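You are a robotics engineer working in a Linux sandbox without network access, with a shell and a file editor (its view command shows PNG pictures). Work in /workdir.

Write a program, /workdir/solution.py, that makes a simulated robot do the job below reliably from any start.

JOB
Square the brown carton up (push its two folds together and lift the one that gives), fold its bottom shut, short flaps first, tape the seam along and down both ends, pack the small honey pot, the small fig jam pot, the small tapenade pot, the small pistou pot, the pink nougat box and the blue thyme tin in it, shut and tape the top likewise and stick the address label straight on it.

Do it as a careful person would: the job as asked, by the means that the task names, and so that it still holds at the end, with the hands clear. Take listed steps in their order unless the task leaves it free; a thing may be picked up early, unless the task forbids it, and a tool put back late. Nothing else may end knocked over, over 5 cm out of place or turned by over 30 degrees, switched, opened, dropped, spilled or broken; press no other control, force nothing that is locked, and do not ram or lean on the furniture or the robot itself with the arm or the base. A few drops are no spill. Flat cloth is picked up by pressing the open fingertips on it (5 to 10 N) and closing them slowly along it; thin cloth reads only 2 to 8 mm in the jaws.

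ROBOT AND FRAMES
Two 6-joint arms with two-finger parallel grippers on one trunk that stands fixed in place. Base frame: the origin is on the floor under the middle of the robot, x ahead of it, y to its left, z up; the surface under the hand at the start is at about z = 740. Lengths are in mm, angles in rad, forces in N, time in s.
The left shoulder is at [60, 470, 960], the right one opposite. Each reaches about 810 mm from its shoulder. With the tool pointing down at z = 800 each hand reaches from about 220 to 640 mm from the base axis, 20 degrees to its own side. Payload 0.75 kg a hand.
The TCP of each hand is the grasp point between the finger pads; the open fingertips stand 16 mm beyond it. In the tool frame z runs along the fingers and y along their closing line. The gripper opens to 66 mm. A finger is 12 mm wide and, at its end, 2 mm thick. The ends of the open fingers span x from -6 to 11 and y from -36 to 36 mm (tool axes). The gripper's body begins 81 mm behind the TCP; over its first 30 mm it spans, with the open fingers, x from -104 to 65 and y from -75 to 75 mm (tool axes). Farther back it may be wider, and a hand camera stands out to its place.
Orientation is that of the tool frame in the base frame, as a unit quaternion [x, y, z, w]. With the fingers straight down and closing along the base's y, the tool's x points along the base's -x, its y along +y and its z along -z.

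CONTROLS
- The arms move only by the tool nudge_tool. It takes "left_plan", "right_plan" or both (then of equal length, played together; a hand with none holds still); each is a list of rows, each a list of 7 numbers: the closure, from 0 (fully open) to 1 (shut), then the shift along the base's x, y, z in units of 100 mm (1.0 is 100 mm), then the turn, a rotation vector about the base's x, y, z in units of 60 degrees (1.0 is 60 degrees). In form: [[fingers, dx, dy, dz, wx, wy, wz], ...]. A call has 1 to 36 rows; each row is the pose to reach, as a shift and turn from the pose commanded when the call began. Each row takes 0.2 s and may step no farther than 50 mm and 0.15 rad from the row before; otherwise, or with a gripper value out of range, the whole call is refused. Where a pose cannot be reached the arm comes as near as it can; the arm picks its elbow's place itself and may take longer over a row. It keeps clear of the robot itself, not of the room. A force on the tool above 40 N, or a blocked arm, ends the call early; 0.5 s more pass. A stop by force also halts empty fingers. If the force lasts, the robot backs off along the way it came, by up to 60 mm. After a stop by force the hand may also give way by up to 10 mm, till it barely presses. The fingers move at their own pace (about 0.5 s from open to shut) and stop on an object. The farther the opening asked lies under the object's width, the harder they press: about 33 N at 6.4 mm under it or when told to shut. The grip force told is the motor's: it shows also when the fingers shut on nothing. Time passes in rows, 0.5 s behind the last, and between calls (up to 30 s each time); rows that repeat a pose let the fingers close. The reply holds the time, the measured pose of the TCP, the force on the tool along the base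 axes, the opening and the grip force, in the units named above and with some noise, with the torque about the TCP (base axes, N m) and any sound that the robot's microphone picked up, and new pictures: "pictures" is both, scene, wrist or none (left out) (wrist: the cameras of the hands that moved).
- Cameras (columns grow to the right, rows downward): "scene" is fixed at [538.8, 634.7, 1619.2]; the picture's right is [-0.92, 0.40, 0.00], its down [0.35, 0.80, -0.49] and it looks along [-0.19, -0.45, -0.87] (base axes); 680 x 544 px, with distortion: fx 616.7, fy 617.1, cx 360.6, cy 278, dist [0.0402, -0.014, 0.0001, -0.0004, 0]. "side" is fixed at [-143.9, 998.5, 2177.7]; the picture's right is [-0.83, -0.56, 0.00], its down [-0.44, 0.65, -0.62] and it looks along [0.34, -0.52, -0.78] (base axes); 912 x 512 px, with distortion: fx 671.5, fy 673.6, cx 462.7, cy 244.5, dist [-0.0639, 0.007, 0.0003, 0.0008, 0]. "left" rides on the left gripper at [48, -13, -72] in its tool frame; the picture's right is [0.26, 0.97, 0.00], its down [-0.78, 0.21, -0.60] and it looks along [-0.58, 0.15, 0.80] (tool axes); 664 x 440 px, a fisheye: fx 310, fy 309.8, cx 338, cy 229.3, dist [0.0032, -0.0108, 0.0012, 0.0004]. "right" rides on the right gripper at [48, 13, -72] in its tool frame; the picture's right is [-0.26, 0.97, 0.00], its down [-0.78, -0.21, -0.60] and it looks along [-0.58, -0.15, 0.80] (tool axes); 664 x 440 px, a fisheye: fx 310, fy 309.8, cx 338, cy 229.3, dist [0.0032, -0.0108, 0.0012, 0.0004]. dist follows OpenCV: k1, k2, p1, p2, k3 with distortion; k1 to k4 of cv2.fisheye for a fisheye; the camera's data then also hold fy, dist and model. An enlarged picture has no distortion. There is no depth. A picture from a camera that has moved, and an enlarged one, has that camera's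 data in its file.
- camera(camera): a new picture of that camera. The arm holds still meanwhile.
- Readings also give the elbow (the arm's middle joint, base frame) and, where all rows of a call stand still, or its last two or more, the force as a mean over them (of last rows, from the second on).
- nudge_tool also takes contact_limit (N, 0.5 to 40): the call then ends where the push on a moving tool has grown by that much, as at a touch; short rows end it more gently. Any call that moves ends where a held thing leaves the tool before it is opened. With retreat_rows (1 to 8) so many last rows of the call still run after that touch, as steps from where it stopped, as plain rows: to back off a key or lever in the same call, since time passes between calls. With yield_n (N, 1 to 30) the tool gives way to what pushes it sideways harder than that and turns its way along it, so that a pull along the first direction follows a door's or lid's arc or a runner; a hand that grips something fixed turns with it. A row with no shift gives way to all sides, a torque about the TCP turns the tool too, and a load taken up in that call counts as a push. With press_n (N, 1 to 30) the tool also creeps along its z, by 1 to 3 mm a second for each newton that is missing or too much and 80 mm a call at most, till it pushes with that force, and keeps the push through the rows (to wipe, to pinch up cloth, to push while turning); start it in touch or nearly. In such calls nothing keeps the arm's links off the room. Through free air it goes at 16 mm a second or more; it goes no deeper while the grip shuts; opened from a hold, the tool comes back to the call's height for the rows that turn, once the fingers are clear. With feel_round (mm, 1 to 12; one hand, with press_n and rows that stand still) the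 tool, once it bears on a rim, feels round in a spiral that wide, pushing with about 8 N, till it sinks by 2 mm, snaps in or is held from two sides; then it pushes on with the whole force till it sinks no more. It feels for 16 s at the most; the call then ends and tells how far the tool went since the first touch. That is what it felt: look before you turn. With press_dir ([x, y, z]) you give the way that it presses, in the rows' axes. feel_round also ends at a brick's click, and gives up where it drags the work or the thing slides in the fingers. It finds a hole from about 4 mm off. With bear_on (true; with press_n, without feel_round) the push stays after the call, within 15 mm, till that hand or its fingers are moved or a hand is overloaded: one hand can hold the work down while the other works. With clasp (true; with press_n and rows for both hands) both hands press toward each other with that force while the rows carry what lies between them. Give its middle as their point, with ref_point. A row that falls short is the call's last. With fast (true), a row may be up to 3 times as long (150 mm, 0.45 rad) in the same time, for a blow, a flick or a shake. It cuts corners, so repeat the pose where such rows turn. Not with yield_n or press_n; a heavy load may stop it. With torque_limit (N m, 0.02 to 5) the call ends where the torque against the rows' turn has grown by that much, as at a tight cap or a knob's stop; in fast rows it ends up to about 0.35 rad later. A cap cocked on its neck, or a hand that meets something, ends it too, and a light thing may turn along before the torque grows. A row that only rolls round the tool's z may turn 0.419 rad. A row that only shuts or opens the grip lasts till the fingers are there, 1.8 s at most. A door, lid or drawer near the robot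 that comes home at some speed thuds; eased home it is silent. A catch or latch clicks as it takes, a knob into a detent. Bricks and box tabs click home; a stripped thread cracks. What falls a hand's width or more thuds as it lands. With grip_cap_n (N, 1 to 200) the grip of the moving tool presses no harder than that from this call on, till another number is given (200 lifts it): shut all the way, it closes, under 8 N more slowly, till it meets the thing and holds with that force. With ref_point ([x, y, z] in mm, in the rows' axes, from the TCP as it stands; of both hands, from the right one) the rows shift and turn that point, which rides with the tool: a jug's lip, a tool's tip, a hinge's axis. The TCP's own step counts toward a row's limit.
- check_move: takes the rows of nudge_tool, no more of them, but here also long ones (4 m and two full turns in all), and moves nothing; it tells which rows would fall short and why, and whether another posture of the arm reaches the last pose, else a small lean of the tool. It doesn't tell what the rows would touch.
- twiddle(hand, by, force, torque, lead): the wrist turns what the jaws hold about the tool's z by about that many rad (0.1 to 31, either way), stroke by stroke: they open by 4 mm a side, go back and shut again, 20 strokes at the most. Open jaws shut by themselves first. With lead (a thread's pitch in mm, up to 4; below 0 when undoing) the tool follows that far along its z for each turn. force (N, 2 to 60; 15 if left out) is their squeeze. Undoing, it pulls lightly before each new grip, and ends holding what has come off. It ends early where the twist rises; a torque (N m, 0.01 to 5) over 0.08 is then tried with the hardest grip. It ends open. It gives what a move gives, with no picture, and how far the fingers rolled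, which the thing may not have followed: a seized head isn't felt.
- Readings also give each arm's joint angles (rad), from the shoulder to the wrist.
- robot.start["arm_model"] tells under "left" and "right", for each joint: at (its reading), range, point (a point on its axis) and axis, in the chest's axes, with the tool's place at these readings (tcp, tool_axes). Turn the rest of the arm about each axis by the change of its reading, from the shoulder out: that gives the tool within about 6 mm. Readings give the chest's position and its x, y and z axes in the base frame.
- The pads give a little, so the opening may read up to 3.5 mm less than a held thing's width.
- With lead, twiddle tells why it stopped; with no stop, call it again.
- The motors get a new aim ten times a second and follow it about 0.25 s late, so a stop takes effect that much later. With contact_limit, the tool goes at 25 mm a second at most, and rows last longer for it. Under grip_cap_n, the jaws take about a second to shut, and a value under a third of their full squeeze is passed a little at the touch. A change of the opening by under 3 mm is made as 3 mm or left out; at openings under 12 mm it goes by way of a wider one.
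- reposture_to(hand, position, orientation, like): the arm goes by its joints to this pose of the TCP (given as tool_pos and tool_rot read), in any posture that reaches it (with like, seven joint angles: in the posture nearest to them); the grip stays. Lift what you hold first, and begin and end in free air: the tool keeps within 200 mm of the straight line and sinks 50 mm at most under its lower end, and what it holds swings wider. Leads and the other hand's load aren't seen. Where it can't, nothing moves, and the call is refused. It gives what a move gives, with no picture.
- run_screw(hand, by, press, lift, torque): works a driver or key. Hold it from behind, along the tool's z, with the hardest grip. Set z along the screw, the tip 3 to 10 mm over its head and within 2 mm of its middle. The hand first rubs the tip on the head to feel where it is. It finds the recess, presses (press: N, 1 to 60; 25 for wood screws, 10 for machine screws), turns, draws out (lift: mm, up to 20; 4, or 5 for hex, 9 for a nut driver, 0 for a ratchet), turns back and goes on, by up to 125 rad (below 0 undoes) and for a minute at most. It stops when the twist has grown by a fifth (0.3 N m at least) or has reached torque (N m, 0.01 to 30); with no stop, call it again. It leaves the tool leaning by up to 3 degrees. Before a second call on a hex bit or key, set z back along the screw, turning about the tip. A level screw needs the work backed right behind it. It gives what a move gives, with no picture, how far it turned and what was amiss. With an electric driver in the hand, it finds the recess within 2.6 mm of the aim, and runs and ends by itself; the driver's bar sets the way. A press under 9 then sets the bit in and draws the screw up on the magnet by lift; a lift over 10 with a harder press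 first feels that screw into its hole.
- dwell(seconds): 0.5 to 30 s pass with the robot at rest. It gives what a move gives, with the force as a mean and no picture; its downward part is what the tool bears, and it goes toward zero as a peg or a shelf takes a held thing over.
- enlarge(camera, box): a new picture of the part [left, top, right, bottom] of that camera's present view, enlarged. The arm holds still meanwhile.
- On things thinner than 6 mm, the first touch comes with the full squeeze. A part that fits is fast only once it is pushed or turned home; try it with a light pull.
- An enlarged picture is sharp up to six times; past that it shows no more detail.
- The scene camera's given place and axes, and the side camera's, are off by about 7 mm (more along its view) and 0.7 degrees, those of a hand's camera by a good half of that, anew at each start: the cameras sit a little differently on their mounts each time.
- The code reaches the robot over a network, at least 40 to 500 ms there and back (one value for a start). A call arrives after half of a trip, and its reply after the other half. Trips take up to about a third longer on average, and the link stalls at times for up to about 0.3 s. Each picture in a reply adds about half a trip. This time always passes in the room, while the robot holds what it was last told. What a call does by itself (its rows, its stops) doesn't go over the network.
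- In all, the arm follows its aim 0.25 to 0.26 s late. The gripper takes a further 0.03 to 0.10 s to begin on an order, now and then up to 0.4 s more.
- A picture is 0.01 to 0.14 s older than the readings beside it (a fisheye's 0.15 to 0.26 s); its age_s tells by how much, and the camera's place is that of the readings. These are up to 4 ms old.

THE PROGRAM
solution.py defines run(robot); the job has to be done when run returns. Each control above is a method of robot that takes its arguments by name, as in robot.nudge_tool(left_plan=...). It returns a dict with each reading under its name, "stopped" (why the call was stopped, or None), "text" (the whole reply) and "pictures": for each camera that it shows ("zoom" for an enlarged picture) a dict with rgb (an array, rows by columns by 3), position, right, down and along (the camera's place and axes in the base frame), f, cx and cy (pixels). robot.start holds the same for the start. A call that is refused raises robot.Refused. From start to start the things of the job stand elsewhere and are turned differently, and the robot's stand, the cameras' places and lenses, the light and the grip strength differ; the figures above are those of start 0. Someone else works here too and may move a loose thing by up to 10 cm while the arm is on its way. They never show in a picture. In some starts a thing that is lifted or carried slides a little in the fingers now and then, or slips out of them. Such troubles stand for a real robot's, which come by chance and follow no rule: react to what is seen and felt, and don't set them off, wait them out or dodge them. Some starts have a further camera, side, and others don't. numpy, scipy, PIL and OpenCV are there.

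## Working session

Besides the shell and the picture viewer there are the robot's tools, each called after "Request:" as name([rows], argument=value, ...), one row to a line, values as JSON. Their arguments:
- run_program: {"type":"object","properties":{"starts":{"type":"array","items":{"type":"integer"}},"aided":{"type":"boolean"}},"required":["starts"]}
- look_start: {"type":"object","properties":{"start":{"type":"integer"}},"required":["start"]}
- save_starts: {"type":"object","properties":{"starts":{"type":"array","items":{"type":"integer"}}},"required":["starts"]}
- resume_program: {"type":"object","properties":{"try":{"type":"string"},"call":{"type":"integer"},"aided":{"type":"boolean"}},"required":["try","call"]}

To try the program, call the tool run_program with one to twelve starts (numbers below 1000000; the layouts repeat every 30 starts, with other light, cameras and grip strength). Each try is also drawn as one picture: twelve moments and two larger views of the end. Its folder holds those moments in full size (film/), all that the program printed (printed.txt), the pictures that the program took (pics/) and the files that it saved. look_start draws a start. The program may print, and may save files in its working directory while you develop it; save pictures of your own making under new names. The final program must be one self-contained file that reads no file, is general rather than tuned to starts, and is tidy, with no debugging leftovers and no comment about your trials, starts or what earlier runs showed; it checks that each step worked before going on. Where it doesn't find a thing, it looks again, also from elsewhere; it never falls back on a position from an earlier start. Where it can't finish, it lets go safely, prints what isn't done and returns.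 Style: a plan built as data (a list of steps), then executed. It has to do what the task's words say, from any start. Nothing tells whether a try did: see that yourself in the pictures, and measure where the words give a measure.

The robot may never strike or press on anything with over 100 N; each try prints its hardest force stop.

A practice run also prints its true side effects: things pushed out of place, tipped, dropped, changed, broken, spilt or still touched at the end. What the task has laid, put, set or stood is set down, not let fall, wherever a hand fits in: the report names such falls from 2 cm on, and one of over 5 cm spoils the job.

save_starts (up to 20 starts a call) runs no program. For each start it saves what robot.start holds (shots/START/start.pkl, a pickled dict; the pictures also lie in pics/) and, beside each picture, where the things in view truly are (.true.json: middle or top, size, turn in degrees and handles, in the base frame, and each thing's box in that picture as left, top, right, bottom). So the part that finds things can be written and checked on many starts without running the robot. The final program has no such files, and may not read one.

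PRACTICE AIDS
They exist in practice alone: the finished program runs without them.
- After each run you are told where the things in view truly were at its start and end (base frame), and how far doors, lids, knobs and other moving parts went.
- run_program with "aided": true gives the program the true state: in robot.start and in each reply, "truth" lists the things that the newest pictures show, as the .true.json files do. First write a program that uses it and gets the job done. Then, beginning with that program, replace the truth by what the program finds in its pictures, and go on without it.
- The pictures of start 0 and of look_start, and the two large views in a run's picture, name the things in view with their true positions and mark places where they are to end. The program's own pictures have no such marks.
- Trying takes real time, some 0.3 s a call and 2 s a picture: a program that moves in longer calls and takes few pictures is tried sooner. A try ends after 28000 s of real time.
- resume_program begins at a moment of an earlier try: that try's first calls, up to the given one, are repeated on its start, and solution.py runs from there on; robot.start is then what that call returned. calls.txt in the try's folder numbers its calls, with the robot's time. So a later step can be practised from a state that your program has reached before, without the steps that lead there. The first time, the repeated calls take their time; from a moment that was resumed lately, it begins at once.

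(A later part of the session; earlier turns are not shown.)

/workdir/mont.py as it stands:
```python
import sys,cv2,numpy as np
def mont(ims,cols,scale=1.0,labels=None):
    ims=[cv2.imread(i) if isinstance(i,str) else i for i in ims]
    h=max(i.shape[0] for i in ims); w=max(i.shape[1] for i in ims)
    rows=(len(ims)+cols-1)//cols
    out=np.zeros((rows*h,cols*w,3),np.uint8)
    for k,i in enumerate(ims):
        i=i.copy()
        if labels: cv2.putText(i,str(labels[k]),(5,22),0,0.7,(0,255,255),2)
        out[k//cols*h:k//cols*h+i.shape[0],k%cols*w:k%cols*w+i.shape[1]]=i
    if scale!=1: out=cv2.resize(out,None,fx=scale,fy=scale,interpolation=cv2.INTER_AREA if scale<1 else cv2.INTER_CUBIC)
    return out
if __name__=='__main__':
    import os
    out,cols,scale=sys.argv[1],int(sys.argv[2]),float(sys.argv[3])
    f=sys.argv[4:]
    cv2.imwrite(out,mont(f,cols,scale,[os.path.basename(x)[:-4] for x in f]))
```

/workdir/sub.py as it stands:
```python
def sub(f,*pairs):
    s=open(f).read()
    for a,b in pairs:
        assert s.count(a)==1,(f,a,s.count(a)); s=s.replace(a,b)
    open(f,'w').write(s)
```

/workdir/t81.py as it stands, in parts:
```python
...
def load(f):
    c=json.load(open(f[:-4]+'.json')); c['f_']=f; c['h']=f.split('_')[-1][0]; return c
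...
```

```bash
cd /workdir; cat lib/f_eyes.py; cat lib/d_things.py
```

```text
# ---------------------------------------------------------------- finding things

def flat_edges():
    """The outline of the flat carton's upper layer, with the slots between its flaps."""
    half = [(42, 105.4), (42, 102.3), (138.5, 102.3), (138.5, -82.2), (48, -82.2), (48, -88.3), (142.3, -88.3),
            (142.3, -292.7), (45.5, -292.7), (45.5, -295.5)]
    return polygon([(x, y, TABLE + np.interp(y, (-85, 105), (13.5, 7))) for x, y in [(-x, y) for x, y in half] + half[::-1]], 8)


def finger_edges():
    """The two edges that the hand's camera sees of each open finger, in the tool's frame."""
    t = np.linspace(.12, 1, 14)[:, None]
    lines = (vec(4.96, 29.98, 12), vec(-4.14, 32.35, -14), -X - Y), (vec(11.6, 31.16, 12), vec(17.14, 41.55, -14), X + Y)
    return np.concatenate([np.stack([a + (b - a) * t, unit(b - a) + 0 * t, out + 0 * t]) * [1, s, 1] for a, b, out in lines for s in (-1, 1)], 1)


FLAT_EDGES, FINGER_EDGES = flat_edges(), finger_edges()
ARM_SPREAD = vec(1, 1, 1, 2, 2, 4, 4, 4, 4, .4, .4, .4, .4, .4, .4, .2, .2, .2)


def fit_camera(view, camera, edges, like, spread):
    """Shift and turn a camera until the edges lie on those in its picture. Gives the change and the match."""
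    view, found = copy.copy(view), []

    def nudged(x):
        return camera[0] + x[:3], expm(np.radians(x[3:])) @ camera[1]

    def measure(x, reach):
        view.camera = nudged(x)
        found.append(Match(view, edges, like, reach))
        return lambda x: found[-1].misfit(edges[0], nudged(x))

    x = refine(np.zeros(6), spread, measure, (25, 18, 12, 8, 5, 3, 3))
    return x, found[-1]


def camera_mount(views):
    """How a hand's camera is off its given place, from where it sees the open fingers."""
    view = copy.copy(views[0])
    view.rgb, view.free = np.mean([v.rgb for v in views], 0), np.ones_like(view.free)
    return fit_camera(view, view.mount, FINGER_EDGES, dark, vec(2.6, 2.6, 2.6, .15, .15, .15))[0]


def find_flat(view, place, span):
    """The flat carton's rough place, and its outline in this picture."""
    place = search(view, FLAT_EDGES, brown, place, span, 14)
    return place, fit_camera(view, view.camera, moved(FLAT_EDGES, place), brown, vec(20, 20, 20, 4, 4, 4))[1]


def calibration(matches, mounts, place):
    """The errors of both arms and the flat carton's place that explain all views of it, and each view's misfit."""
    def misfits(x):
        points, errors = moved(FLAT_EDGES, x[36:])[0], dict(zip(HANDS, (x[:18], x[18:36])))
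        return [m.misfit(points, m.view.pose(errors[m.view.arm.name])) for m in matches]

    x = np.r_[np.zeros(12), mounts['left'], np.zeros(12), mounts['right'], place]
    x = refine(x, np.r_[ARM_SPREAD, ARM_SPREAD, 50, 50, 20], lambda *_: lambda x: np.concatenate(misfits(x)), (200, 60, 20, 6, 3, 3))
    return dict(zip(HANDS, (x[:18], x[18:36]))), x[36:], np.array([np.median(abs(r)) for r in misfits(x)])


# Views of the flat carton that tell the joints' errors apart: azimuth, elevation, distance, roll, wrist posture.
CALIBRATION_VIEWS = [(140, 55, 260, 150, 0), (200, 35, 390, 90, 0), (110, 40, 340, 120, 0), (120, 45, 390, 15, 0),
                     (130, 35, 410, -105, 1), (90, 40, 390, 165, 1), (80, 35, 400, -75, 1)]


class Eyes(Rig):
    """Takes the hands' cameras to where they see things, and keeps what is known of these."""

    def __init__(self, robot):
        super().__init__(robot)
        self.flat = self.carton = self.gun = self.label = None
        self.goods, self.packed, self.spots, self.guesses = {}, set(), [], []
        self.tops = dict.fromkeys(GOODS, Z)  # the way that the top of each of the goods is thought to face

    def viewpoint(self, hand, point, azimuth, elevation, distance, roll, pitch=24):
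        """The pose from which a hand's camera looks at a point; the azimuth runs from ahead round the hand's own side."""
        s = SIDE[hand]
        away = vec(cos(elevation) * cos(azimuth), s * cos(elevation) * sin(azimuth), sin(elevation))
        R = aim(-away, Z) @ rot(Z, roll * s) @ rot(Y, pitch)
        return point + away * distance - R @ vec(48, 0, -72), R, 0

    def view(self, hand):
        self.call('dwell', seconds=.5)
        return View(self.arms[hand], self.arms[OTHER[hand]], self.call('camera', camera=hand)['pictures'][hand])

    def look(self, hand, point, azimuth, elevation, distance):
        """A view of a point from about this direction, from a place that is easy to get to."""
        arm, options = self.arms[hand], []
        for a, e, roll in product((0, -20, 20, -45, 45), (0, -12, 12, -24), range(0, 360, 30)):
            pose = self.viewpoint(hand, point, azimuth + a, elevation + e, distance, roll, 18)
            try:
                postures = arm.joints(*pose[:2])
            except Trouble:
                continue
            options += [(abs(a) / 30 + abs(e) / 12 + abs(sin(roll)) / 2 + norm(q - arm.q) / 2, wrist, q, pose) for wrist, q in enumerate(postures)
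                        if (q > LIMITS[:, 0] + .15).all() and (q < LIMITS[:, 1] - .15).all() and abs(q[4]) > .3 and .75 < q[2] < 2.6]
        boxes = self.obstacles(hand)
        for _, wrist, q, pose in sorted(options, key=lambda o: o[0]):
            if arm.room(q[None], boxes, 66).min() > 28:
                self.travel(hand, pose, wrist=wrist)
                return self.view(hand)
        raise Trouble(f'the {hand} hand has no place to look from')

    def find(self, what, measure, hand, point, azimuth, elevation, distance):
        """Look from one direction after another till measure makes something of a view."""
        for turn, rise, farther in ((0, 0, 1), (-55, -10, 1.1), (50, -15, 1.1), (0, 15, 1.4), (-80, -25, 1.4), (-120, 5, 1.2), (20, -30, 1.3)):
            try:
                found = measure(self.look(hand, point, azimuth + turn, min(elevation + rise, 88), distance * farther))
            except Trouble:
                continue
            if found is not None:
                return found
        raise Trouble(f'{what} is not to be seen')

    def calibrate(self):
        """Find the flat carton and use it as the target that shows how the arms' readings are off."""
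        self.things['unknown'] = [box((150, -1000, TABLE), (1100, 1000, TABLE + 90))]
        place, span = vec(420, 95, 5), (110, 110, 30)
        place, _ = find_flat(self.view('right'), place, span)
        matches, mounts = [], {}
        for hand in HANDS[::-1]:
            views = []
            for *where, wrist in CALIBRATION_VIEWS:
                origin, axes = frame(place)
                try:
                    self.travel(hand, self.viewpoint(hand, origin - 95 * axes[:, 1], *where), wrist=wrist)
                except Trouble:
                    continue
                views.append(self.view(hand))
                match = find_flat(views[-1], place, (110, 110, 30))[1]
                if match.share > .45:
                    matches.append(match)
            if sum(m.view.arm.name == hand for m in matches) < 4:
                raise Trouble(f'the {hand} camera did not see the flat carton')
            mounts[hand] = camera_mount(views)
            self.travel(hand, self.viewpoint(hand, vec(450, 380 * SIDE[hand], 770), 180, 75, 300, 180))
        errors, self.flat, misfits = calibration(matches, mounts, place)
        if np.sort(misfits)[-2] > 1.6:
            raise Trouble('the views of the flat carton disagree')
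        for hand, arm in self.arms.items():
            arm.errors = errors[hand]
            arm.goal = arm.pose()
        self.things['carton'] = flat_boxes(self.flat)

    def survey(self):
        """Find the label on its feeder, the tape gun, and the goods on their board."""
        self.label = self.find('the label', lambda view: place_label(view, vec(500, -290, 0), (130, 110, 35)), 'right', vec(500, -285, LABEL_TOP), 180, 70, 420)
        self.things['feeder'] = feeder_boxes(self.label)
        self.see_gun(self.label + vec(80, -190, 0), (110, 80, 35), 380)
        for name in GOODS:
            if name not in self.goods:
                self.see_good(name, np.mean([*self.goods.values()], 0) if self.goods else vec(430, 410, 0), 420)
        self.spots = [place[:2] for place in self.goods.values()]
        middle, size, turn = cv2.minAreaRect(np.float32(self.spots))
        half = vec(*size) / 2 + 45
        self.things['board'] = [box((*-half, 0), (*half, BOARD - TABLE), *frame((*middle, turn)))]
        del self.things['unknown']

    def expect(self, carton):
        self.carton, self.things['carton'] = carton, carton.boxes()
        return carton

    def see_flat(self):
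        origin, axes = frame(self.flat)
        self.flat = self.find('the flat carton', lambda view: place_flat(view, self.flat), 'right', origin - 95 * axes[:, 1], 150, 58, 330)
        self.things['carton'] = flat_boxes(self.flat)
        return self.flat

    def see_carton(self, hand):
        point = vec(*self.carton.middle[:2], (TABLE + max(b[0][2] for b in self.carton.boxes()) + 55) / 2)

        def seen_by(hand):
            return self.find('the carton', lambda view: place_carton(view, self.carton, self.guesses), hand, point, 125, 50, 420)

        try:
            self.expect(seen_by(hand))
        except Trouble:
            other = self.arms[OTHER[hand]]
            if len(other.cargo) or other.push.any():
                raise
            self.expect(seen_by(other.name))
        self.guesses = []
        return self.carton

    def see_gun(self, place, span, distance):
        origin, axes = frame(place, GUN_LEVEL)
        self.gun = self.find('the tape gun', lambda view: place_gun(view, place, span), 'right', origin + axes @ vec(-160, 40, 0), 150, 65, distance)
        self.things['gun'] = gun_boxes(self.gun)

    def see_good(self, name, place, distance):
        """Find one of the goods near a place, and note where the others are that are not packed yet."""
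        def hidden(view, other):
            return sample(view.free, view.project(25 * RING + vec(*self.goods[other][:2], BOARD + GOODS[other][2]))).min() < .5

        def measure(view):
            known = [other for other in self.goods if other != name]
            seen = {other: place_good(view, other, self.goods.get(other, place), 120 if other in known else 200, BOARD)
                    for other in GOODS if other not in self.packed and not (other in known and hidden(view, other))}
            seen = {other: found for other, found in seen.items() if found is not None}
            seen = {other: found for other, found in seen.items()
                    if other not in PALE or sum(norm((found - p)[:2]) < 30 for p in seen.values()) == 1}
            for other, found in seen.items():
                self.goods[other], self.things[other] = found, [good_box(other, found)]
            return seen.get(name)

        return self.find(f'the {name}', measure, 'left', vec(*place[:2], BOARD + 30), 170, 70, distance)

    def on_board(self, place):
        return box_distance(vec(*place[:2], BOARD - 1), self.things['board'][0]) < 0

    def fallen_in(self, view, name, place, span):
        by_wall = box((-LONG, WIDE + 6, -RIM), (LONG, WIDE + 55, 10), self.carton.middle, self.carton.axes)
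        view.hide(view.covered(self.obstacles(but=('table', 'board', 'card', name)), [by_wall]))
        return place_fallen(view, name, place, span, BOARD if self.on_board(place) else TABLE, self.tops[name])

    def see_fallen(self, name):
        """Find one of the goods any way up: at its last known place, else anywhere on its side of the table."""
        def close_by(place, azimuth):
            return self.fallen_in(self.look('left', vec(*place[:2], BOARD + 15), azimuth, 70, 240), name, place, 40)

        def from_afar(view):
            if rough := self.fallen_in(view, name, around, 280):
                return close_by(rough[0], heading(view.camera[0] - rough[0]))

        around = vec(430, 320, BOARD + 15)
        return close_by(self.goods[name], 160) or self.find(f'the {name}', from_afar, 'left', around, 170, 70, 440)

# ---------------------------------------------------------------- the things

LONG, WIDE, FLAP, CARD = 105.0, 95.0, 96.0, 3.5  # half the inner length and width, flap length, thickness of the card
RIM, SHORT_RIM = 45.5, 42.0  # creases of the long and the short flaps, from the walls' middle
FLAPS = ('far', 'near', 'left', 'right')
LYING = rot(Y, -90) @ rot(Z, 90)  # on its left wall, with its bottom toward the robot
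DOWN = aim(-Z, -X)


class Carton:
    """The carton at rest on the table. Its x runs along the seam and its z to the end that is worked on, whose flaps
    are bent in by the angles upper; those of the other end are open or shut. Skew is its angle out of square."""

    def __init__(self, place, axes, upper=(0, 0, 0, 0), lower=0, skew=0):
        self.axes, self.flaps, self.lower, self.skew = axes, dict(zip(FLAPS, upper)), lower, skew
        self.middle = np.zeros(3)
        self.middle = vec(*place[:2], TABLE - min(c[2] - abs(A[2]) @ half for c, A, half in self.boxes()))

    def but(self, place=None, axes=None, skew=None, **flaps):
        return Carton(self.middle if place is None else place, self.axes if axes is None else axes,
                      {**self.flaps, **flaps}.values(), self.lower, self.skew if skew is None else skew)

    def at(self, *p):
        return self.middle + self.axes @ vec(*p)

    def wall(self, name):
        """A wall's middle, its axes (level, upward, outward) and its half sizes."""
        lean, s = vec(sin(self.skew), cos(self.skew), 0), 1 if name in ('far', 'left') else -1
        middle, out, half = (LONG * X, vec(lean[1], -lean[0], 0), (WIDE, SHORT_RIM)) if name in FLAPS[:2] else (WIDE * lean, Y, (LONG, RIM))
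        axes = np.array([vec(-out[1], out[0], 0) * s, Z, out * s]).T
        return self.at(*s * (middle + out * CARD / 2)), self.axes @ axes, vec(*half, CARD / 2)

    def flap(self, name, angle=None, end=1):
        """The middle of a flap's crease and its axes: along the crease, along the flap, outward."""
        middle, axes, half = self.wall(name)
        axes = axes * [end, end, 1]
        return middle + axes[:, 1] * half[1], axes @ hinge(0, -np.radians(self.flaps[name] if angle is None else angle))

    def boxes(self):
        parts = [self.wall(name) for name in FLAPS]
        for name, (_, _, half) in zip(FLAPS, parts[:4]):
            for crease, axes in (self.flap(name), self.flap(name, self.lower, -1)):
                parts.append((crease + axes[:, 1] * FLAP / 2, axes, vec(half[0] - 3, FLAP / 2, CARD / 2)))
        return parts


def frame(place, z=TABLE):
    """Origin and axes of a level thing at a place (x, y, heading)."""
    return vec(place[0], place[1], z), rot(Z, place[2])


def flat_boxes(place):
    """The flat carton; its place is that of the wall that lies on the table between y = -105 and 105."""
    return [box((-142, -295, 0), (142, 105, 14), *frame(place))]


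# The label's place is its middle, with its free end toward -x.
LABEL_TOP, LABEL_HALF = TABLE + 75, (55, 46)


def feeder_boxes(place):
    return [box((-31, -60, -75), (87, 60, 0), *frame(place, LABEL_TOP)), box((-55, -46, -2), (55, 46, 0), *frame(place, LABEL_TOP))]


# The gun's frame: origin in the roller's middle, x from the handle to the roller, y to the blade's side, z up as it lies.
GUN_LEVEL, GUN_HOLD, ROLLER = TABLE + 29, vec(-198, 33.5, -5), 12
GUN_GRIP = aim(-cos(20) * Z - sin(20) * X, -X)
GUN_BOXES = [box((-162, 3, -25), (-52, 113, 29)), box((-295, 21, -16), (-167, 46, 16)), box((-178, 10, -29), (-60, 66, -26)),
             box((-60, -8, -29), (12, 27, 25))]
RING = np.array([[cos(a), sin(a), 0] for a in range(0, 360, 10)])
GUN_RIM = np.vstack([RING * 55 + vec(-107, 58, z) for z in (-25, 25)] + [RING * 12 + z * Z for z in (-27, 25)]
                    + [[(-178, 74, -29), (-178, 18, -29), (-10, -4, -29), (-12, 25.5, 25), (-12, 25.5, -27)]]
                    + [[(-295, y, z) for y in (21, 46) for z in (-16, 16)]])


def gun_boxes(place):
    origin, axes = frame(place, GUN_LEVEL)
    return [(origin + axes @ middle, axes, half) for middle, _, half in GUN_BOXES]


POT = vec(49, 49, 42)
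POT_SKIN = np.vstack([radius * RING[::2] + end * z * Z for radius, z in ((24.5, 16), (22.6, 21)) for end in (-1, 1)])
GOODS = {'honey pot': POT, 'fig jam pot': POT, 'tapenade pot': POT, 'pistou pot': POT,
         'nougat box': vec(70, 40, 28), 'thyme tin': vec(62, 45, 34)}
BOARD = TABLE + 8


def good_box(name, place, foot=BOARD):
    half = GOODS[name] * (.45 if GOODS[name] is POT else .5)
    return box((-half[0], -half[1], 0), (half[0], half[1], GOODS[name][2]), *frame(place, foot))
```

```bash
cd /workdir; ls runs | tail -30; echo; cut -c1-260 runs/115_start6016/printed.txt | head -60; echo ------; cut -c1-260 runs/100_start6016/printed.txt | sed -n 14,30p
```

```text
095_start6024
095_start6027
097_start6016
098_start6016
099_start6016
100_start6016
101_start8010
101_start8013
101_start8016
101_start8019
101_start8022
101_start8025
101_start8028
101_start8031
101_start8034
101_start8037
102_start6016
103_start5029
104_start5032
105_start5036
106_start5029
107_start5029
108_start5029
109_start5029
110_start5029
111_start5029
112_start5029
113_start5029
114_start5029
115_start6016

15#284 (honey pot unseen #292) Could not pack the honey pot: the honey pot is not where it was.
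(honey pot unseen #307) Could not pack the honey pot: dropped [503,185,764]t90.
(honey pot unseen #323) (honey pot unseen #326) (honey pot unseen #329) (honey pot unseen #332) (honey pot unseen #335) (nougat box err [3,-9,-1] #335) (thyme tin err [3,-6,0] #335) (honey pot unseen #338) (honey pot unseen #341) (pistou pot err [7,-6,0] #341)
 TURN [503,185,764]t90 <40#344 -> <280#347 -> <280#350 [-2,3,8][10,-1,0]> <40#353 [3,-1,0][-10,0,0]> grip[0,-8,-7]>[3,6,-8] e-0.01/-0.00 <40#357 [2,0,0][10,0,0]> -> [599,502,764]t90 [-9,5,0] #364

 TURN [599,502,764]t90 <40#367 [2,-2,0][-9,5,0]> grip[7,-4,-7]>[3,-6,-8] e-0.00/-0.00 <40#371 [0,-1,0][9,-5,0]> -> [379,472,769]t0 [0,0,10] #379
(honey pot unseen #387) 16#399 #410 STOPPED Could not pack the fig jam pot: a move was stopped: stopped in row 6 (left hand): the held thing left the tool; the commanded pose is now the measured one.
17#440 (tapenade pot unseen #448) Could not pack the tapenade pot: the tapenade pot is not where it was.
Could not pack the tapenade pot: dropped [199,397,764]t90.
(tapenade pot unseen #479) (tapenade pot unseen #482) (tapenade pot unseen #485) (tapenade pot unseen #488) (tapenade pot unseen #491) (nougat box err [2,-7,-2] #491) (thyme tin err [3,-5,-1] #491) (tapenade pot unseen #494) (tapenade pot unseen #497) 
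 TURN [198,396,764]t90 <40#500 -> <280#503 -> <280#506 [489,-295,8][9,5,0]> <280#509 [-21,-253,8][-10,0,0]> <40#512 -> <280#515 [3,0,8][-2,10,0]> <40#518 [2,1,0][10,1,0]> grip[-7,0,-8]>[0,-8,-7] e-0.01/-0.00 <40#522 -> -> [462,458,773]t90 [0,0,10] #529
(tapenade pot unseen #532) (tapenade pot unseen #535) (tapenade pot unseen #538) (tapenade pot unseen #541) (tapenade pot unseen #544) (thyme tin err [2,-6,-1] #544) (tapenade pot unseen #547) (tapenade pot unseen #550) 
 TURN [462,458,773]t90 <40#553 [3,-1,0][10,1,0]> grip[-7,-1,-8]>[-3,-7,-7] e-0.03/-0.06 <40#557 [3,-1,0][-10,0,0]> -> [376,476,769]t0 [0,0,10] #564
18#584 Could not pack the pistou pot: dropped [576,295,765]t90.
(pistou pot unseen #608) (pistou pot unseen #611) (pistou pot unseen #614) (pistou pot unseen #617) (pistou pot unseen #620) (pistou pot unseen #623) (pistou pot unseen #626) 
 TURN [576,295,765]t90 <40#629 -> <280#632 [-5,-2,8][-10,2,0]> <40#635 [1,-2,0][-10,2,0]> grip[7,-1,-7]>[-5,4,-8] e-0.02/-0.04 <40#639 [-2,-1,0][10,-2,0]> Could not pack the pistou pot: a move was stopped: out of reach.

 TURN [505,343,767]t79 <40#657 [-2,1,6][10,-2,0]> grip[0,0,-10]>[0,0,-10] e-0.00/-0.00 <40#661 -> -> [506,542,765]t90 [-7,7,0] #669

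 TURN [506,542,765]t90 <40#672 [3,-4,0][7,-7,0]> grip[-5,5,-8]>[2,7,-7] e-0.03/-0.02 <40#676 [4,-2,0][7,-7,0]> -> [375,463,769]t0 [0,0,10] #683
(pistou pot unseen #691) Could not pack the pistou pot: the pistou pot is not where it was.
19#718 Could not pack the nougat box: dropped [336,190,754]t0.
(nougat box err [-1,1,5] #743) 
 TURN [336,190,754]t0 <40#746 [1,0,0][0,0,10]> grip[8,0,-7]>[4,7,-7] e-0.35/-0.38 <40#752 -> Could not pack the nougat box: the fingers did not get round the nougat box.
(carton off [45,3,-13,-1,1,0,0,-1]) 
 TURN [350,211,754]t0 <40#767 [1,0,0][0,0,10]> grip[3,0,-9]>[3,1,-9] e-0.06/-0.00 <40#772 -> -> [335,310,762]t0 [0,0,10] #779
20#800 (thyme tin unseen #809) Could not pack the thyme tin: the thyme tin is not where it was.
(thyme tin unseen #826) Could not pack the thyme tin: dropped [411,220,762]t7.

 TURN [411,220,762]t7 <40#845 [1,-1,-5][0,0,10]> grip[-5,-4,-8]>[-5,-4,-8] e-0.01/-0.00 <40#849 [11,8,9][7,7,0]> grip[-6,-5,-7]>[2,6,-8] e-0.00/-0.00 <40#853 -> -> [376,462,779]t90 [0,0,10] #860
(thyme tin unseen #863) (thyme tin unseen #866) (thyme tin unseen #869) (thyme tin unseen #872) (thyme tin unseen #875) (thyme tin unseen #878) (thyme tin unseen #881) 
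 TURN [376,462,779]t90 <40#884 -> (thyme tin unseen #887) <280#887 [-16,-18,-14][0,0,-10]> <40#890 -> <280#893 -> (thyme tin unseen #896) <280#896 [-8,-9,-14][0,0,-10]> <40#899 -> <280#902 -> <280#905 -> <280#908 [2,-2,0][3,9,0]> <40#911 [2,-2,0][3,10,0]> grip
(thyme tin unseen #925) (thyme tin unseen #928) (thyme tin unseen #931) (thyme tin unseen #934) (thyme tin unseen #937) (thyme tin unseen #940) (thyme tin unseen #943) 
 TURN [459,446,765]t180 <40#946 -> <280#949 -> <280#952 -> <280#955 -> <280#958 [-24,-15,6][10,-3,0]> <40#961 -> <280#964 -> <280#967 -> <280#970 [-23,-13,6][10,-2,0]> <40#973 -> Could not pack the thyme tin: the thyme tin is not to be seen.
(thyme tin unseen #983) (thyme tin unseen #986) (thyme tin unseen #989) (thyme tin unseen #992) (thyme tin unseen #995) (thyme tin unseen #998) (thyme tin unseen #1001) 
 TURN [459,446,765]t180 <40#1004 -> <280#1007 -> <280#1010 -> <280#1013 -> <280#1016 [-24,-15,6][10,-3,0]> <40#1019 -> <280#1022 -> <280#1025 -> <280#1028 [-22,-12,6][10,-2,0]> <40#1031 -> Could not pack the thyme tin: the thyme tin is not to be seen.
(thyme tin unseen #1041) (thyme tin unseen #1044) (thyme tin unseen #1047) (thyme tin unseen #1050) (thyme tin unseen #1053) (thyme tin unseen #1056) (thyme tin unseen #1059) 
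 TURN [459,446,765]t180 <40#1062 -> <280#1065 -> <280#1068 -> <280#1071 -> <280#1074 [-24,-15,6][10,-3,0]> <40#1077 -> <280#1080 -> <280#1083 -> <280#1086 [-22,-12,6][10,-2,0]> <40#1089 -> Could not pack the thyme tin: the thyme tin is not to be seen.
GAVE UP 20 1089
------
```

```bash
cd /workdir; sed -n 490,740p lib/g_job.py | sed -n 122,260p; cat lib/h_plan.py lib/i_run.py; cat off.py; cat t97.py
```

```text
    def fetch(self, name, end, grips):
        arm, carton, size = self.arms['left'], self.carton, GOODS[name]
        hold = vec(0 if size is POT else 14, 0, size[2] - 18)

        def closure(spare):
            return max(0, 1 - (size[1] + spare) / 66)

        def hand(p, axes, grip, up=0, closed=None):
            return tip_at(p + axes @ hold + up * Z, axes @ grip, closed)

        def way(place, turn, grip):
            start, axes = frame((*place[:2], place[2] + turn), BOARD)
            back, clear = wrap(heading(carton.axes[:, 0]) - place[2] - turn), (start[1] - carton.middle[1] - 195) / (start[1] - end[1])
            return [hand(start, axes, grip, up, closed) for up, closed in ((60, closure(17)), (40, None), (0, None), (60, None))] + [
                hand(start + t * (end - start), rot(Z, back * t) @ axes, grip, 205) for t in np.linspace(np.clip(clear, 0, .5), 1, 4)]

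        place = self.stand_up(name)
        options = [(turn, rot(Z, yaw) @ aim(-Z, X) @ rot(Y, pitch) @ rot(X, lean), k) for k, (yaw, pitch, lean) in enumerate(grips)
                   for turn in range(0, 360, 20 if size is POT else 180)]
        turn, grip, _ = max(options, key=lambda o: self.ease('left', way(place, *o[:2]), [name, 'board']) - abs(wrap(place[2] + o[0])) / 20000 - .03 * o[2])
        above, hover, *rest = way(place, turn, grip)
        if self.ease('left', [above, rest[0]], [name, 'board']) < -.16:
            self.turn_over(name)
            raise Trouble(f'the {name} stood too near other things')
        self.travel('left', above, *rest, hand(end, carton.axes, grip))
        self.go(left=hover, step=15)
        self.settle('left')
        seen = place_good(self.view('left'), name, place, 30, BOARD)
        if seen is None and self.doubted is not None and norm((place - self.doubted)[:2]) < 4:
            seen = place
        if seen is None or norm((seen - place)[:2]) > 14 or abs(wrap(seen[2] - place[2], 180)) > 12:
            self.doubted = place
            raise Trouble(f'the {name} is not where it was')
        place = vec(*seen[:2], place[2] + wrap(seen[2] - place[2], 180))
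        _, hover, down, *carry = way(place, turn, grip)
        self.go(left=[hover, down], step=8)
        self.grasp(name, size[1], box_skin(good_box(name, place), 15))
        inside = (arm.skin(arm.follow([*carry, hand(end, carton.axes, grip)], arm.q)[-1:], size[1] + 8)[0] - carton.middle) @ carton.axes
        inside = inside[inside[:, 2] < RIM + FLAP]
        middle = end - carton.axes @ ((inside.min(0) + inside.max(0)) / 2 * [1, 1, 0])
        try:
            self.go(left=[*carry, hand(middle, carton.axes, grip, 205)])
            self.settle('left')
            self.go(left=[hand(p, carton.axes, grip, up) for p, up in ((middle, 56), (end, 50), (end, 10))], step=12)
            self.go(left=hand(end, carton.axes, grip, -5), step=4)
            if self.lag('left')[2] > 16:
                raise Trouble(f'the {name} does not reach the floor of the carton')
        except Trouble:
            here = arm.pose()[0]
            if arm.load:
                back = carry[:1] + [w for w in carry[1:] if norm((w[0] - down[0])[:2]) < norm((here - down[0])[:2])]
                self.go(left=[(vec(*here[:2], back[-1][0][2]), None), *back[::-1], down], step=15)
            elif abs(here[1] - carton.middle[1]) < WIDE + 40:
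                self.packed.add(name)
            self.release(size[1] + 12)
            raise
        arm.unload()
        self.packed.add(name)
        self.go(left=hand(end, carton.axes, grip, -3, closure(9)), hold=3)
        self.go(left=[hand(p, carton.axes, grip, up) for p, up in ((end, 40), (middle, 56), (middle, 205))], step=15, limits={'grip_cap_n': 200})

    # ------------------------------------------------------------ the label

    def wiper(self, x, y, z, force=0):
        return self.holder(x, LABEL_ASIDE + y, 3 + z, force, grip=.6)

    def see_label(self, z, droop, span):
        """How far the label is off its place, z above the carton and drooping by an angle, as the left hand's camera sees it."""
        p, level = self.carton.at(0, LABEL_ASIDE, RIM + 2 + z), rot(self.carton.axes[:, 1], -droop)
        place = vec(*p[:2], heading(self.carton.axes[:, 0]))

        def measure(view):
            view.camera = p + level @ (view.camera[0] - p), level @ view.camera[1]
            return place_label(view, place, span, p[2])

        return self.find('the label', measure, 'left', p, 130, 70, 260) - place

    def lay_label(self):
        """Take the label by its free end, lay it along the seam on one flap and press its other end on."""
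        self.label = self.find('the label', lambda view: place_label(view, self.label, (110, 110, 25)), 'right', vec(*self.label[:2], LABEL_TOP), 160, 60, 240)
        origin, axes = frame(self.label, LABEL_TOP)
        self.things['feeder'], off = feeder_boxes(self.label), np.zeros(3)

        def hand(tilt):
            return rot(Y, tilt) @ rot(Z, -15) @ aim(X, Y)

        def pinch(x, z, tilt, grip=None):
            return tip_at(origin + axes @ vec(x - LABEL_HALF[0] + 13, 0, z), axes @ hand(tilt), grip)

        def lay(x, z, tilt):
            turn = rot(Z, -off[2])
            middle = self.carton.at(0, LABEL_ASIDE, RIM + 2 + z) - turn @ vec(*off[:2], 0)
            return tip_at(middle + turn @ self.carton.axes[:, 0] * x, turn @ self.carton.axes @ hand(tilt))

        self.travel('right', pinch(-38, 15, 22, .6), pinch(0, 0, 22), lay(-38, 70, 5), lay(-42, 6, 22))
        self.go(right=pinch(-25, 6, 22))
        self.settle('right')
        self.go(right=pinch(0, 0, 22), step=8)
        self.go(right=(None, None, 1), hold=3)
        self.go(right=[pinch(-4, 8, 19), pinch(-15, 38, 14)], step=5)
        self.go(right=[pinch(-25, 90, 8), lay(-38, 70, 5)], step=15)
        self.settle('right')
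        try:
            off[:] = self.see_label(60, 16, (25, 25, 27))
        except Trouble:
            self.go(right=[pinch(-25, 90, 8), pinch(-15, 38, 14), pinch(0, 2, 20), pinch(0, 2, 20, .6), pinch(-38, 15, 22)], step=10)
            raise
        self.labelled, self.things['label'] = True, [box((-60, -50, 0), (60, 50, 70), self.carton.at(0, LABEL_ASIDE, RIM), self.carton.axes)]
        self.travel('left', self.wiper(27, 120, 70), self.wiper(27, 0, 0))
        del self.things['label']
        self.go(right=lay(-38, 45, 7), step=10)
        self.go(right=[lay(-38, 28, 7), lay(-41, 14, 15), lay(-42, 6, 22)], step=4, turn=3)
        self.go(left=[self.wiper(27, 0, 30), self.wiper(27, 0, 0), self.wiper(27, 0, 0, 8)], step=10)
        self.go(left=self.wiper(12, 0, 0, 8), step=5)
        self.go(right=(None, None, .85), hold=2)
        self.go(right=[lay(-68, 6, 22), lay(-74, 25, 22)], step=5)
        self.go(right=[lay(-85, 50, 22), lay(-115, 85, 22)])

    def stick_label(self):
        """Lay the label on, wipe it down from end to end, and see that it is straight."""
        if self.labelled:
            self.travel('left', self.wiper(12, 0, 50), self.wiper(12, 0, 0))
            self.go(left=[self.wiper(12, 0, 0), self.wiper(12, 0, 0, 8)], step=10)
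        else:
            self.lay_label()
        self.go(left=[self.wiper(-34, 0, 0, 8), self.wiper(34, 0, 0, 8)], step=8)
        self.go(left=[self.wiper(34, 0, 0), self.wiper(34, 0, 20), self.wiper(20, 130, 90)])
        if abs(self.see_label(0, 0, (40, 40, 27))[2]) > 8:
            raise Trouble('the label is not straight')

# ---------------------------------------------------------------- the plan

def both(*row):
    return {'left': row, 'right': row}


PLAN = [
    ('find the flat carton', 'calibrate', {}),
    ('find the goods, the tape gun and the label', 'survey', {}),
    ('slide the flat carton clear', 'slide_flat', {}),
    ('square the carton up', 'square', {}),
    ('stand it on its top', 'tip', dict(place=vec(410, 30), axes=rot(Z, 90), contact=(0, -40, 0))),
    ('fold the short bottom flaps', 'fold_short', dict(most=128, tilts=both(45, 45, 38, 16), lean=both(0, 0, 0, 0), aside=both(0, 0, 0, 0))),
    ('turn the seam away from the robot', 'swing', dict(place=vec(402, -48))),
    ('fold the long bottom flaps', 'fold_long', dict(tilt=75, most=82, eye=1)),
    ('take the tape gun', 'take_gun', {}),
    ('tape the bottom', 'tape', dict(weight=25, lead=4, pitch=38)),
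    ('put the tape gun back', 'stow_gun', {}),
    ('turn to the top', 'other_end', {}),
    ('lay the carton on its end wall', 'tip', dict(place=vec(390, 0), axes=rot(Y, 90), contact=(-40, 0, -15))),
    ('stand it on its bottom', 'tip', dict(place=vec(392, 28), axes=EYE3, contact=(-45, 0, 30))),
    ('push it toward the goods', 'shove', dict(hand='right', place=vec(398, 75), slope=30)),
    ('pack the honey pot', 'pack', dict(name='honey pot', spot=(65, -31), grips=[(342, 21, -8)])),
    ('pack the fig jam pot', 'pack', dict(name='fig jam pot', spot=(65, 31), grips=[(30, 24, 4)])),
    ('pack the tapenade pot', 'pack', dict(name='tapenade pot', spot=(7, -33), grips=[(150, -18, 12)])),
    ('pack the pistou pot', 'pack', dict(name='pistou pot', spot=(7, 33), grips=[(210, -18, -12)])),
    ('pack the nougat box', 'pack', dict(name='nougat box', spot=(-62, -27), grips=[(180, 9, 12), (0, -30, -10)])),
    ('pack the thyme tin', 'pack', dict(name='thyme tin', spot=(-62, 27), grips=[(180, 9, -12), (0, -30, 10)])),
    ('push it back if it has been shifted', 'shove', dict(hand='right', place=vec(398, 75), slope=30)),
    ('bend the left top flap out of the way', 'spread', {}),
    ('fold the short top flaps', 'fold_short', dict(most=112, tilts={'left': (0, -3, 0, 6), 'right': (35, 37, 36, 32)},
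                                                    lean={'left': (20, 10, 3, 3), 'right': (20, 15, 7, 7)},
                                                    aside={'left': (15, -8, -4, -4), 'right': (-20, -10, -7, -7)})),
    ('push the carton toward the tape gun', 'shove', dict(hand='left', place=vec(400, -28), slope=13)),
    ('fold the long top flaps', 'fold_long', dict(tilt=60, most=61, eye=-1)),
    ('take the tape gun', 'take_gun', {}),
    ('tape the top', 'tape', dict(weight=20, lead=10, pitch=42)),
    ('put the tape gun back', 'stow_gun', {}),
    ('stick the label on', 'stick_label', {}),
    ('take the hands away', 'park', dict(hands=HANDS)),
]


def run(robot):
    job = Job(robot)
    for k, step in enumerate(PLAN):
        if not job.attempt(*step):
            job.give_up()
            print('Not done:', '; '.join(title for title, _, _ in PLAN[k:]))
            return
    print('The carton is packed, taped and labelled.')
# offline kinematics: lib + true layouts
import glob,json,pickle,sys,os,time
from scipy.optimize import least_squares
exec(''.join(open(f).read() for f in sorted(glob.glob('/workdir/lib/[a-y]_*.py'))))
V=vec; np.set_printoptions(precision=1,suppress=True,linewidth=200)
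def layout(s):
    T={}
    for f in glob.glob(f'/workdir/shots/{s}/pics/*.true.json'):
        for t in json.load(open(f))['things']: T[t['name']]=t
    return T
def world(s):
    L=layout(s); w={'table': [box((150, -1000, 600), (1100, 1000, TABLE))],'stand': [box((-200, -620, 700), (165, 620, 833))]}
    w['goods']=[(V(*t['centre']),rot(Z,t['yaw']),V(*t['size'])/2) for n,t in L.items() if n.startswith(('small','pink','blue'))]
    t=L['address label']; R=rot(Z,t['yaw']+90); o=V(*t['centre'])
    w['feeder']=[box((-32,-60,-75),(88,60,1),o,R),box((-55,-46,-2),(55,46,1),o,R)]
    return w
ARMS={h:Arm(h) for h in HANDS}
def clear(h,poses,w,gap=None,q=None):
    a=ARMS[h]; a.q=V(0,0,1.5,0,1,0); Q=a.follow(poses,a.posture_for(poses))
    return {n:int(a.room(Q,b,gap).min()) for n,b in w.items()},Q
# t97.py part : goods detection with brightened views
from vv import *
part=int(sys.argv[1]); out=[]; G=place_good.__globals__; fo=G['place_burnt']; used=[]
def spy(*a): used.append(1); return fo(*a)
G['place_burnt']=spy
D=[d for d in sorted(glob.glob('runs/0[89]*_start*')) if int(d[5:8]) in(85,92,99) and os.path.exists(d+'/metas.pkl')]
for d in D[part::2]:
    run,s=int(d[5:8]),int(d.split('start')[1])
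    for v in views(run,s,lambda m:m['tag']=='good'):
        A=[a for a in v.m['asked'] if a[0]=='good' and a[1] in PALE]
        if v.m['step'] in(16,17,18) and len(v.m['asked'])>1: continue
        for g in (1,1.5) if run<99 else (1.01,):
            v.rgb=cv2.GaussianBlur(np.minimum(v.raw.astype(np.float32)*g,255),(0,0),.7)
            for _,name,place,span,foot in A:
                used.clear(); t0=time.time(); f=place_good(v,name,place,span,foot); t=tplace(v,name)
                if t is not None and name in('nougat box','thyme tin'): t[2]+=90*(lambda q:q[0]<q[1])([x for n,x in v.m['truth'].items() if n.endswith(name)][0]['size'])
                out.append(dict(v=(run,s,v.n),g=g,name=name,span=span,foot=foot,true=t,label=None if used else f,body=f if used else None,f=f,t=time.time()-t0))
pickle.dump(out,open('burnt%d.pkl'%part,'wb'))
```

```bash
cd /workdir; cat vv.py t126.py; ls runs/115_start6016 | head; ls runs/115_start6016/pics | wc -l; ls runs/115_start6016/pics | head -8; ls runs/115_start6016/pics | tail -4; python3 - <<'P'
import pickle
m=pickle.load(open('runs/115_start6016/metas.pkl','rb')); print(len(m)); print([x['n'] for x in m][:10], [x['n'] for x in m][-5:])
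P
ls runs/100_start6016; cut -c1-300 runs/100_start6016/printed.txt | head
```

```text
from off import *
from mont import mont
def load_views(run,s):
    L=pickle.load(open('runs/%03d_start%d/views.pkl'%(run,s),'rb')); A={h:Arm(h) for h in HANDS}; out=[]
    for d in L:
        for h in HANDS:
            A[h].q=d['q'][h]; A[h].gap=d['gap'][h]; A[h].grip=1-min(d['gap'][h],66)/66
            if 'errors' in d: A[h].errors=d['errors'][h].copy(); A[h].cargo=d['cargo'][h]
        pic={**d['pic'],'rgb':cv2.imdecode(d['pic']['rgb'],1)}; v=View(A[d['h']],A[OTHER[d['h']]],pic); v.raw=pic['rgb']; v.tag=d['tag']; v.truth=d['truth']; v.d=d; out.append(v)
    return out,A
def bgr(v,mask=True):
    im=v.raw[...,::-1].copy()
    if mask: im[cv2.morphologyEx(v.free,cv2.MORPH_GRADIENT,np.ones((2,2)))>0]=(255,0,255)
    return im
def dots(im,uv,col=(0,0,255),r=1):
    for p in uv:
        if np.isfinite(p).all() and abs(p).max()<5000: cv2.circle(im,tuple(np.round(p*16).astype(int)),int(16*r),col,-1,cv2.LINE_AA,4)
    return im
def show(ims,cols,scale=1,labels=None): cv2.imwrite('/workdir/v/a.png',mont(ims,cols,scale,labels))
if os.path.exists('/workdir/v/a.png'): os.remove('/workdir/v/a.png')
def I(a): return str(np.round(np.array(a, float)).astype(int).tolist()).replace(' ', '')
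def views(run,s,pick=lambda m:True):
    """Views of a run (metas.pkl); v.m holds the meta, v.carton the expected carton."""
    d='/workdir/runs/%03d_start%d/'%(run,s); M=pickle.load(open(d+'metas.pkl','rb')); F=[f for f in sorted(glob.glob(d+'pics/*.png')) if not os.path.basename(f).startswith('000')]; out=[]
    for (n,m),f in zip(M.items(),F[-len(M):]):
        if not pick(m): continue
        A={h:Arm(h) for h in HANDS}
        for h in HANDS:
            for k in('q','gap','errors','cargo','grip'): setattr(A[h],k,m[k][h])
        pic={**m['pic'],'rgb':cv2.imread(f)[...,::-1]}; v=View(A[m['h']],A[OTHER[m['h']]],pic); v.raw=pic['rgb']; v.m=m; v.tag=m['tag']; v.n=n; v.name=f'{run}/{s}/{m["step"]}'; v.carton=None
        if m['carton']: v.carton=Carton((0,0),EYE3); v.carton.__dict__.update(m['carton'])
        out.append(v)
    return out
def tpoint(v,p): g=v.m['gauge']; return rot(Z,g[2])@V(*p)+V(*g[:2],0)
def tplace(v,name,turn=0,off=(0,0,0)):
    t=[t for n,t in v.m['truth'].items() if n.endswith(name)]
    if not t: return None
    t=t[0]; a=t['yaw']+turn+v.m['gauge'][2]; return V(*(tpoint(v,t['centre'])+rot(Z,a)@off)[:2],a)
from vv import *
ims=[];L=[]
for v in views(int(sys.argv[1]),int(sys.argv[2])):
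    if str(v.n) not in sys.argv[3:]: continue
    name=PLAN[v.m['step']][2]['name']; t=[t for n,t in v.m['truth'].items() if n.endswith(name)]; im=bgr(v)
    if t: dots(im,v.project(tpoint(v,t[0]['centre'])[None]),r=2)
    ims.append(cv2.resize(im,(442,293))); L.append(str(v.n))
show(ims,3,1,L)
calls.txt
film
film.png
metas.pkl
pics
printed.txt
solution.py
states.pkl
trace.pkl
364
1001_left.json
1001_left.png
1004_left.json
1004_left.png
1007_left.json
1007_left.png
1010_left.json
1010_left.png
995_left.json
995_left.png
998_left.json
998_left.png
181
calls.txt
film
film.png
metas.pkl
pics
printed.txt
solution.py
states.pkl
trace.pkl
0#0 1#57 2#66 3#81 4#101 5#116 6#129 7#142 8#175 9#188 roller-6[88,-2,13] roller10[90,10,0] sway-2/-2 sway0/-2 (carton unseen #219) 10#232 11#241 12#241 (carton unseen #255) 13#258 14#273 15#284 16#304 17#324 18#344 19#364 (nougat box err [-1,-3,5] #385) 20#385 (thyme tin unseen #388) (thyme tin uns
(thyme tin unseen #408) (thyme tin unseen #417) Could not pack the thyme tin: the thyme tin is not where it was.
(thyme tin unseen #434) 21#446 22#457 23#470 24#481 25#512 26#525 roller26[87,25,9] roller4[84,4,0] sway-2/-1 sway0/-1 (far unseen #564) (far unseen #567) (far unseen #570) (far unseen #573) Could not tape the top: the tape (far) is not to be seen.
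roller-4[91,1,12] roller6[91,5,0] sway1/2 sway0/2 27#643 28#652 label [0,-2,0] label [-2,0,0] 29#683 [end] #687 1270sTraceback (most recent call last):
  File "<stdin>", line 2, in <module>
TypeError: 'int' object is not subscriptable
```

```bash
cd /workdir; export OMP_NUM_THREADS=1; python3 - <<'P'
from sub import sub
sub('vv.py',("sorted(glob.glob(d+'pics/*.png'))","sorted(glob.glob(d+'pics/*.png'),key=lambda f:int(os.path.basename(f).split('_')[0]))"))
P
python3 t126.py 115 6016 292 307 387 448 691 809 845 849 884 946 958 961
```

```text
(no output)
```

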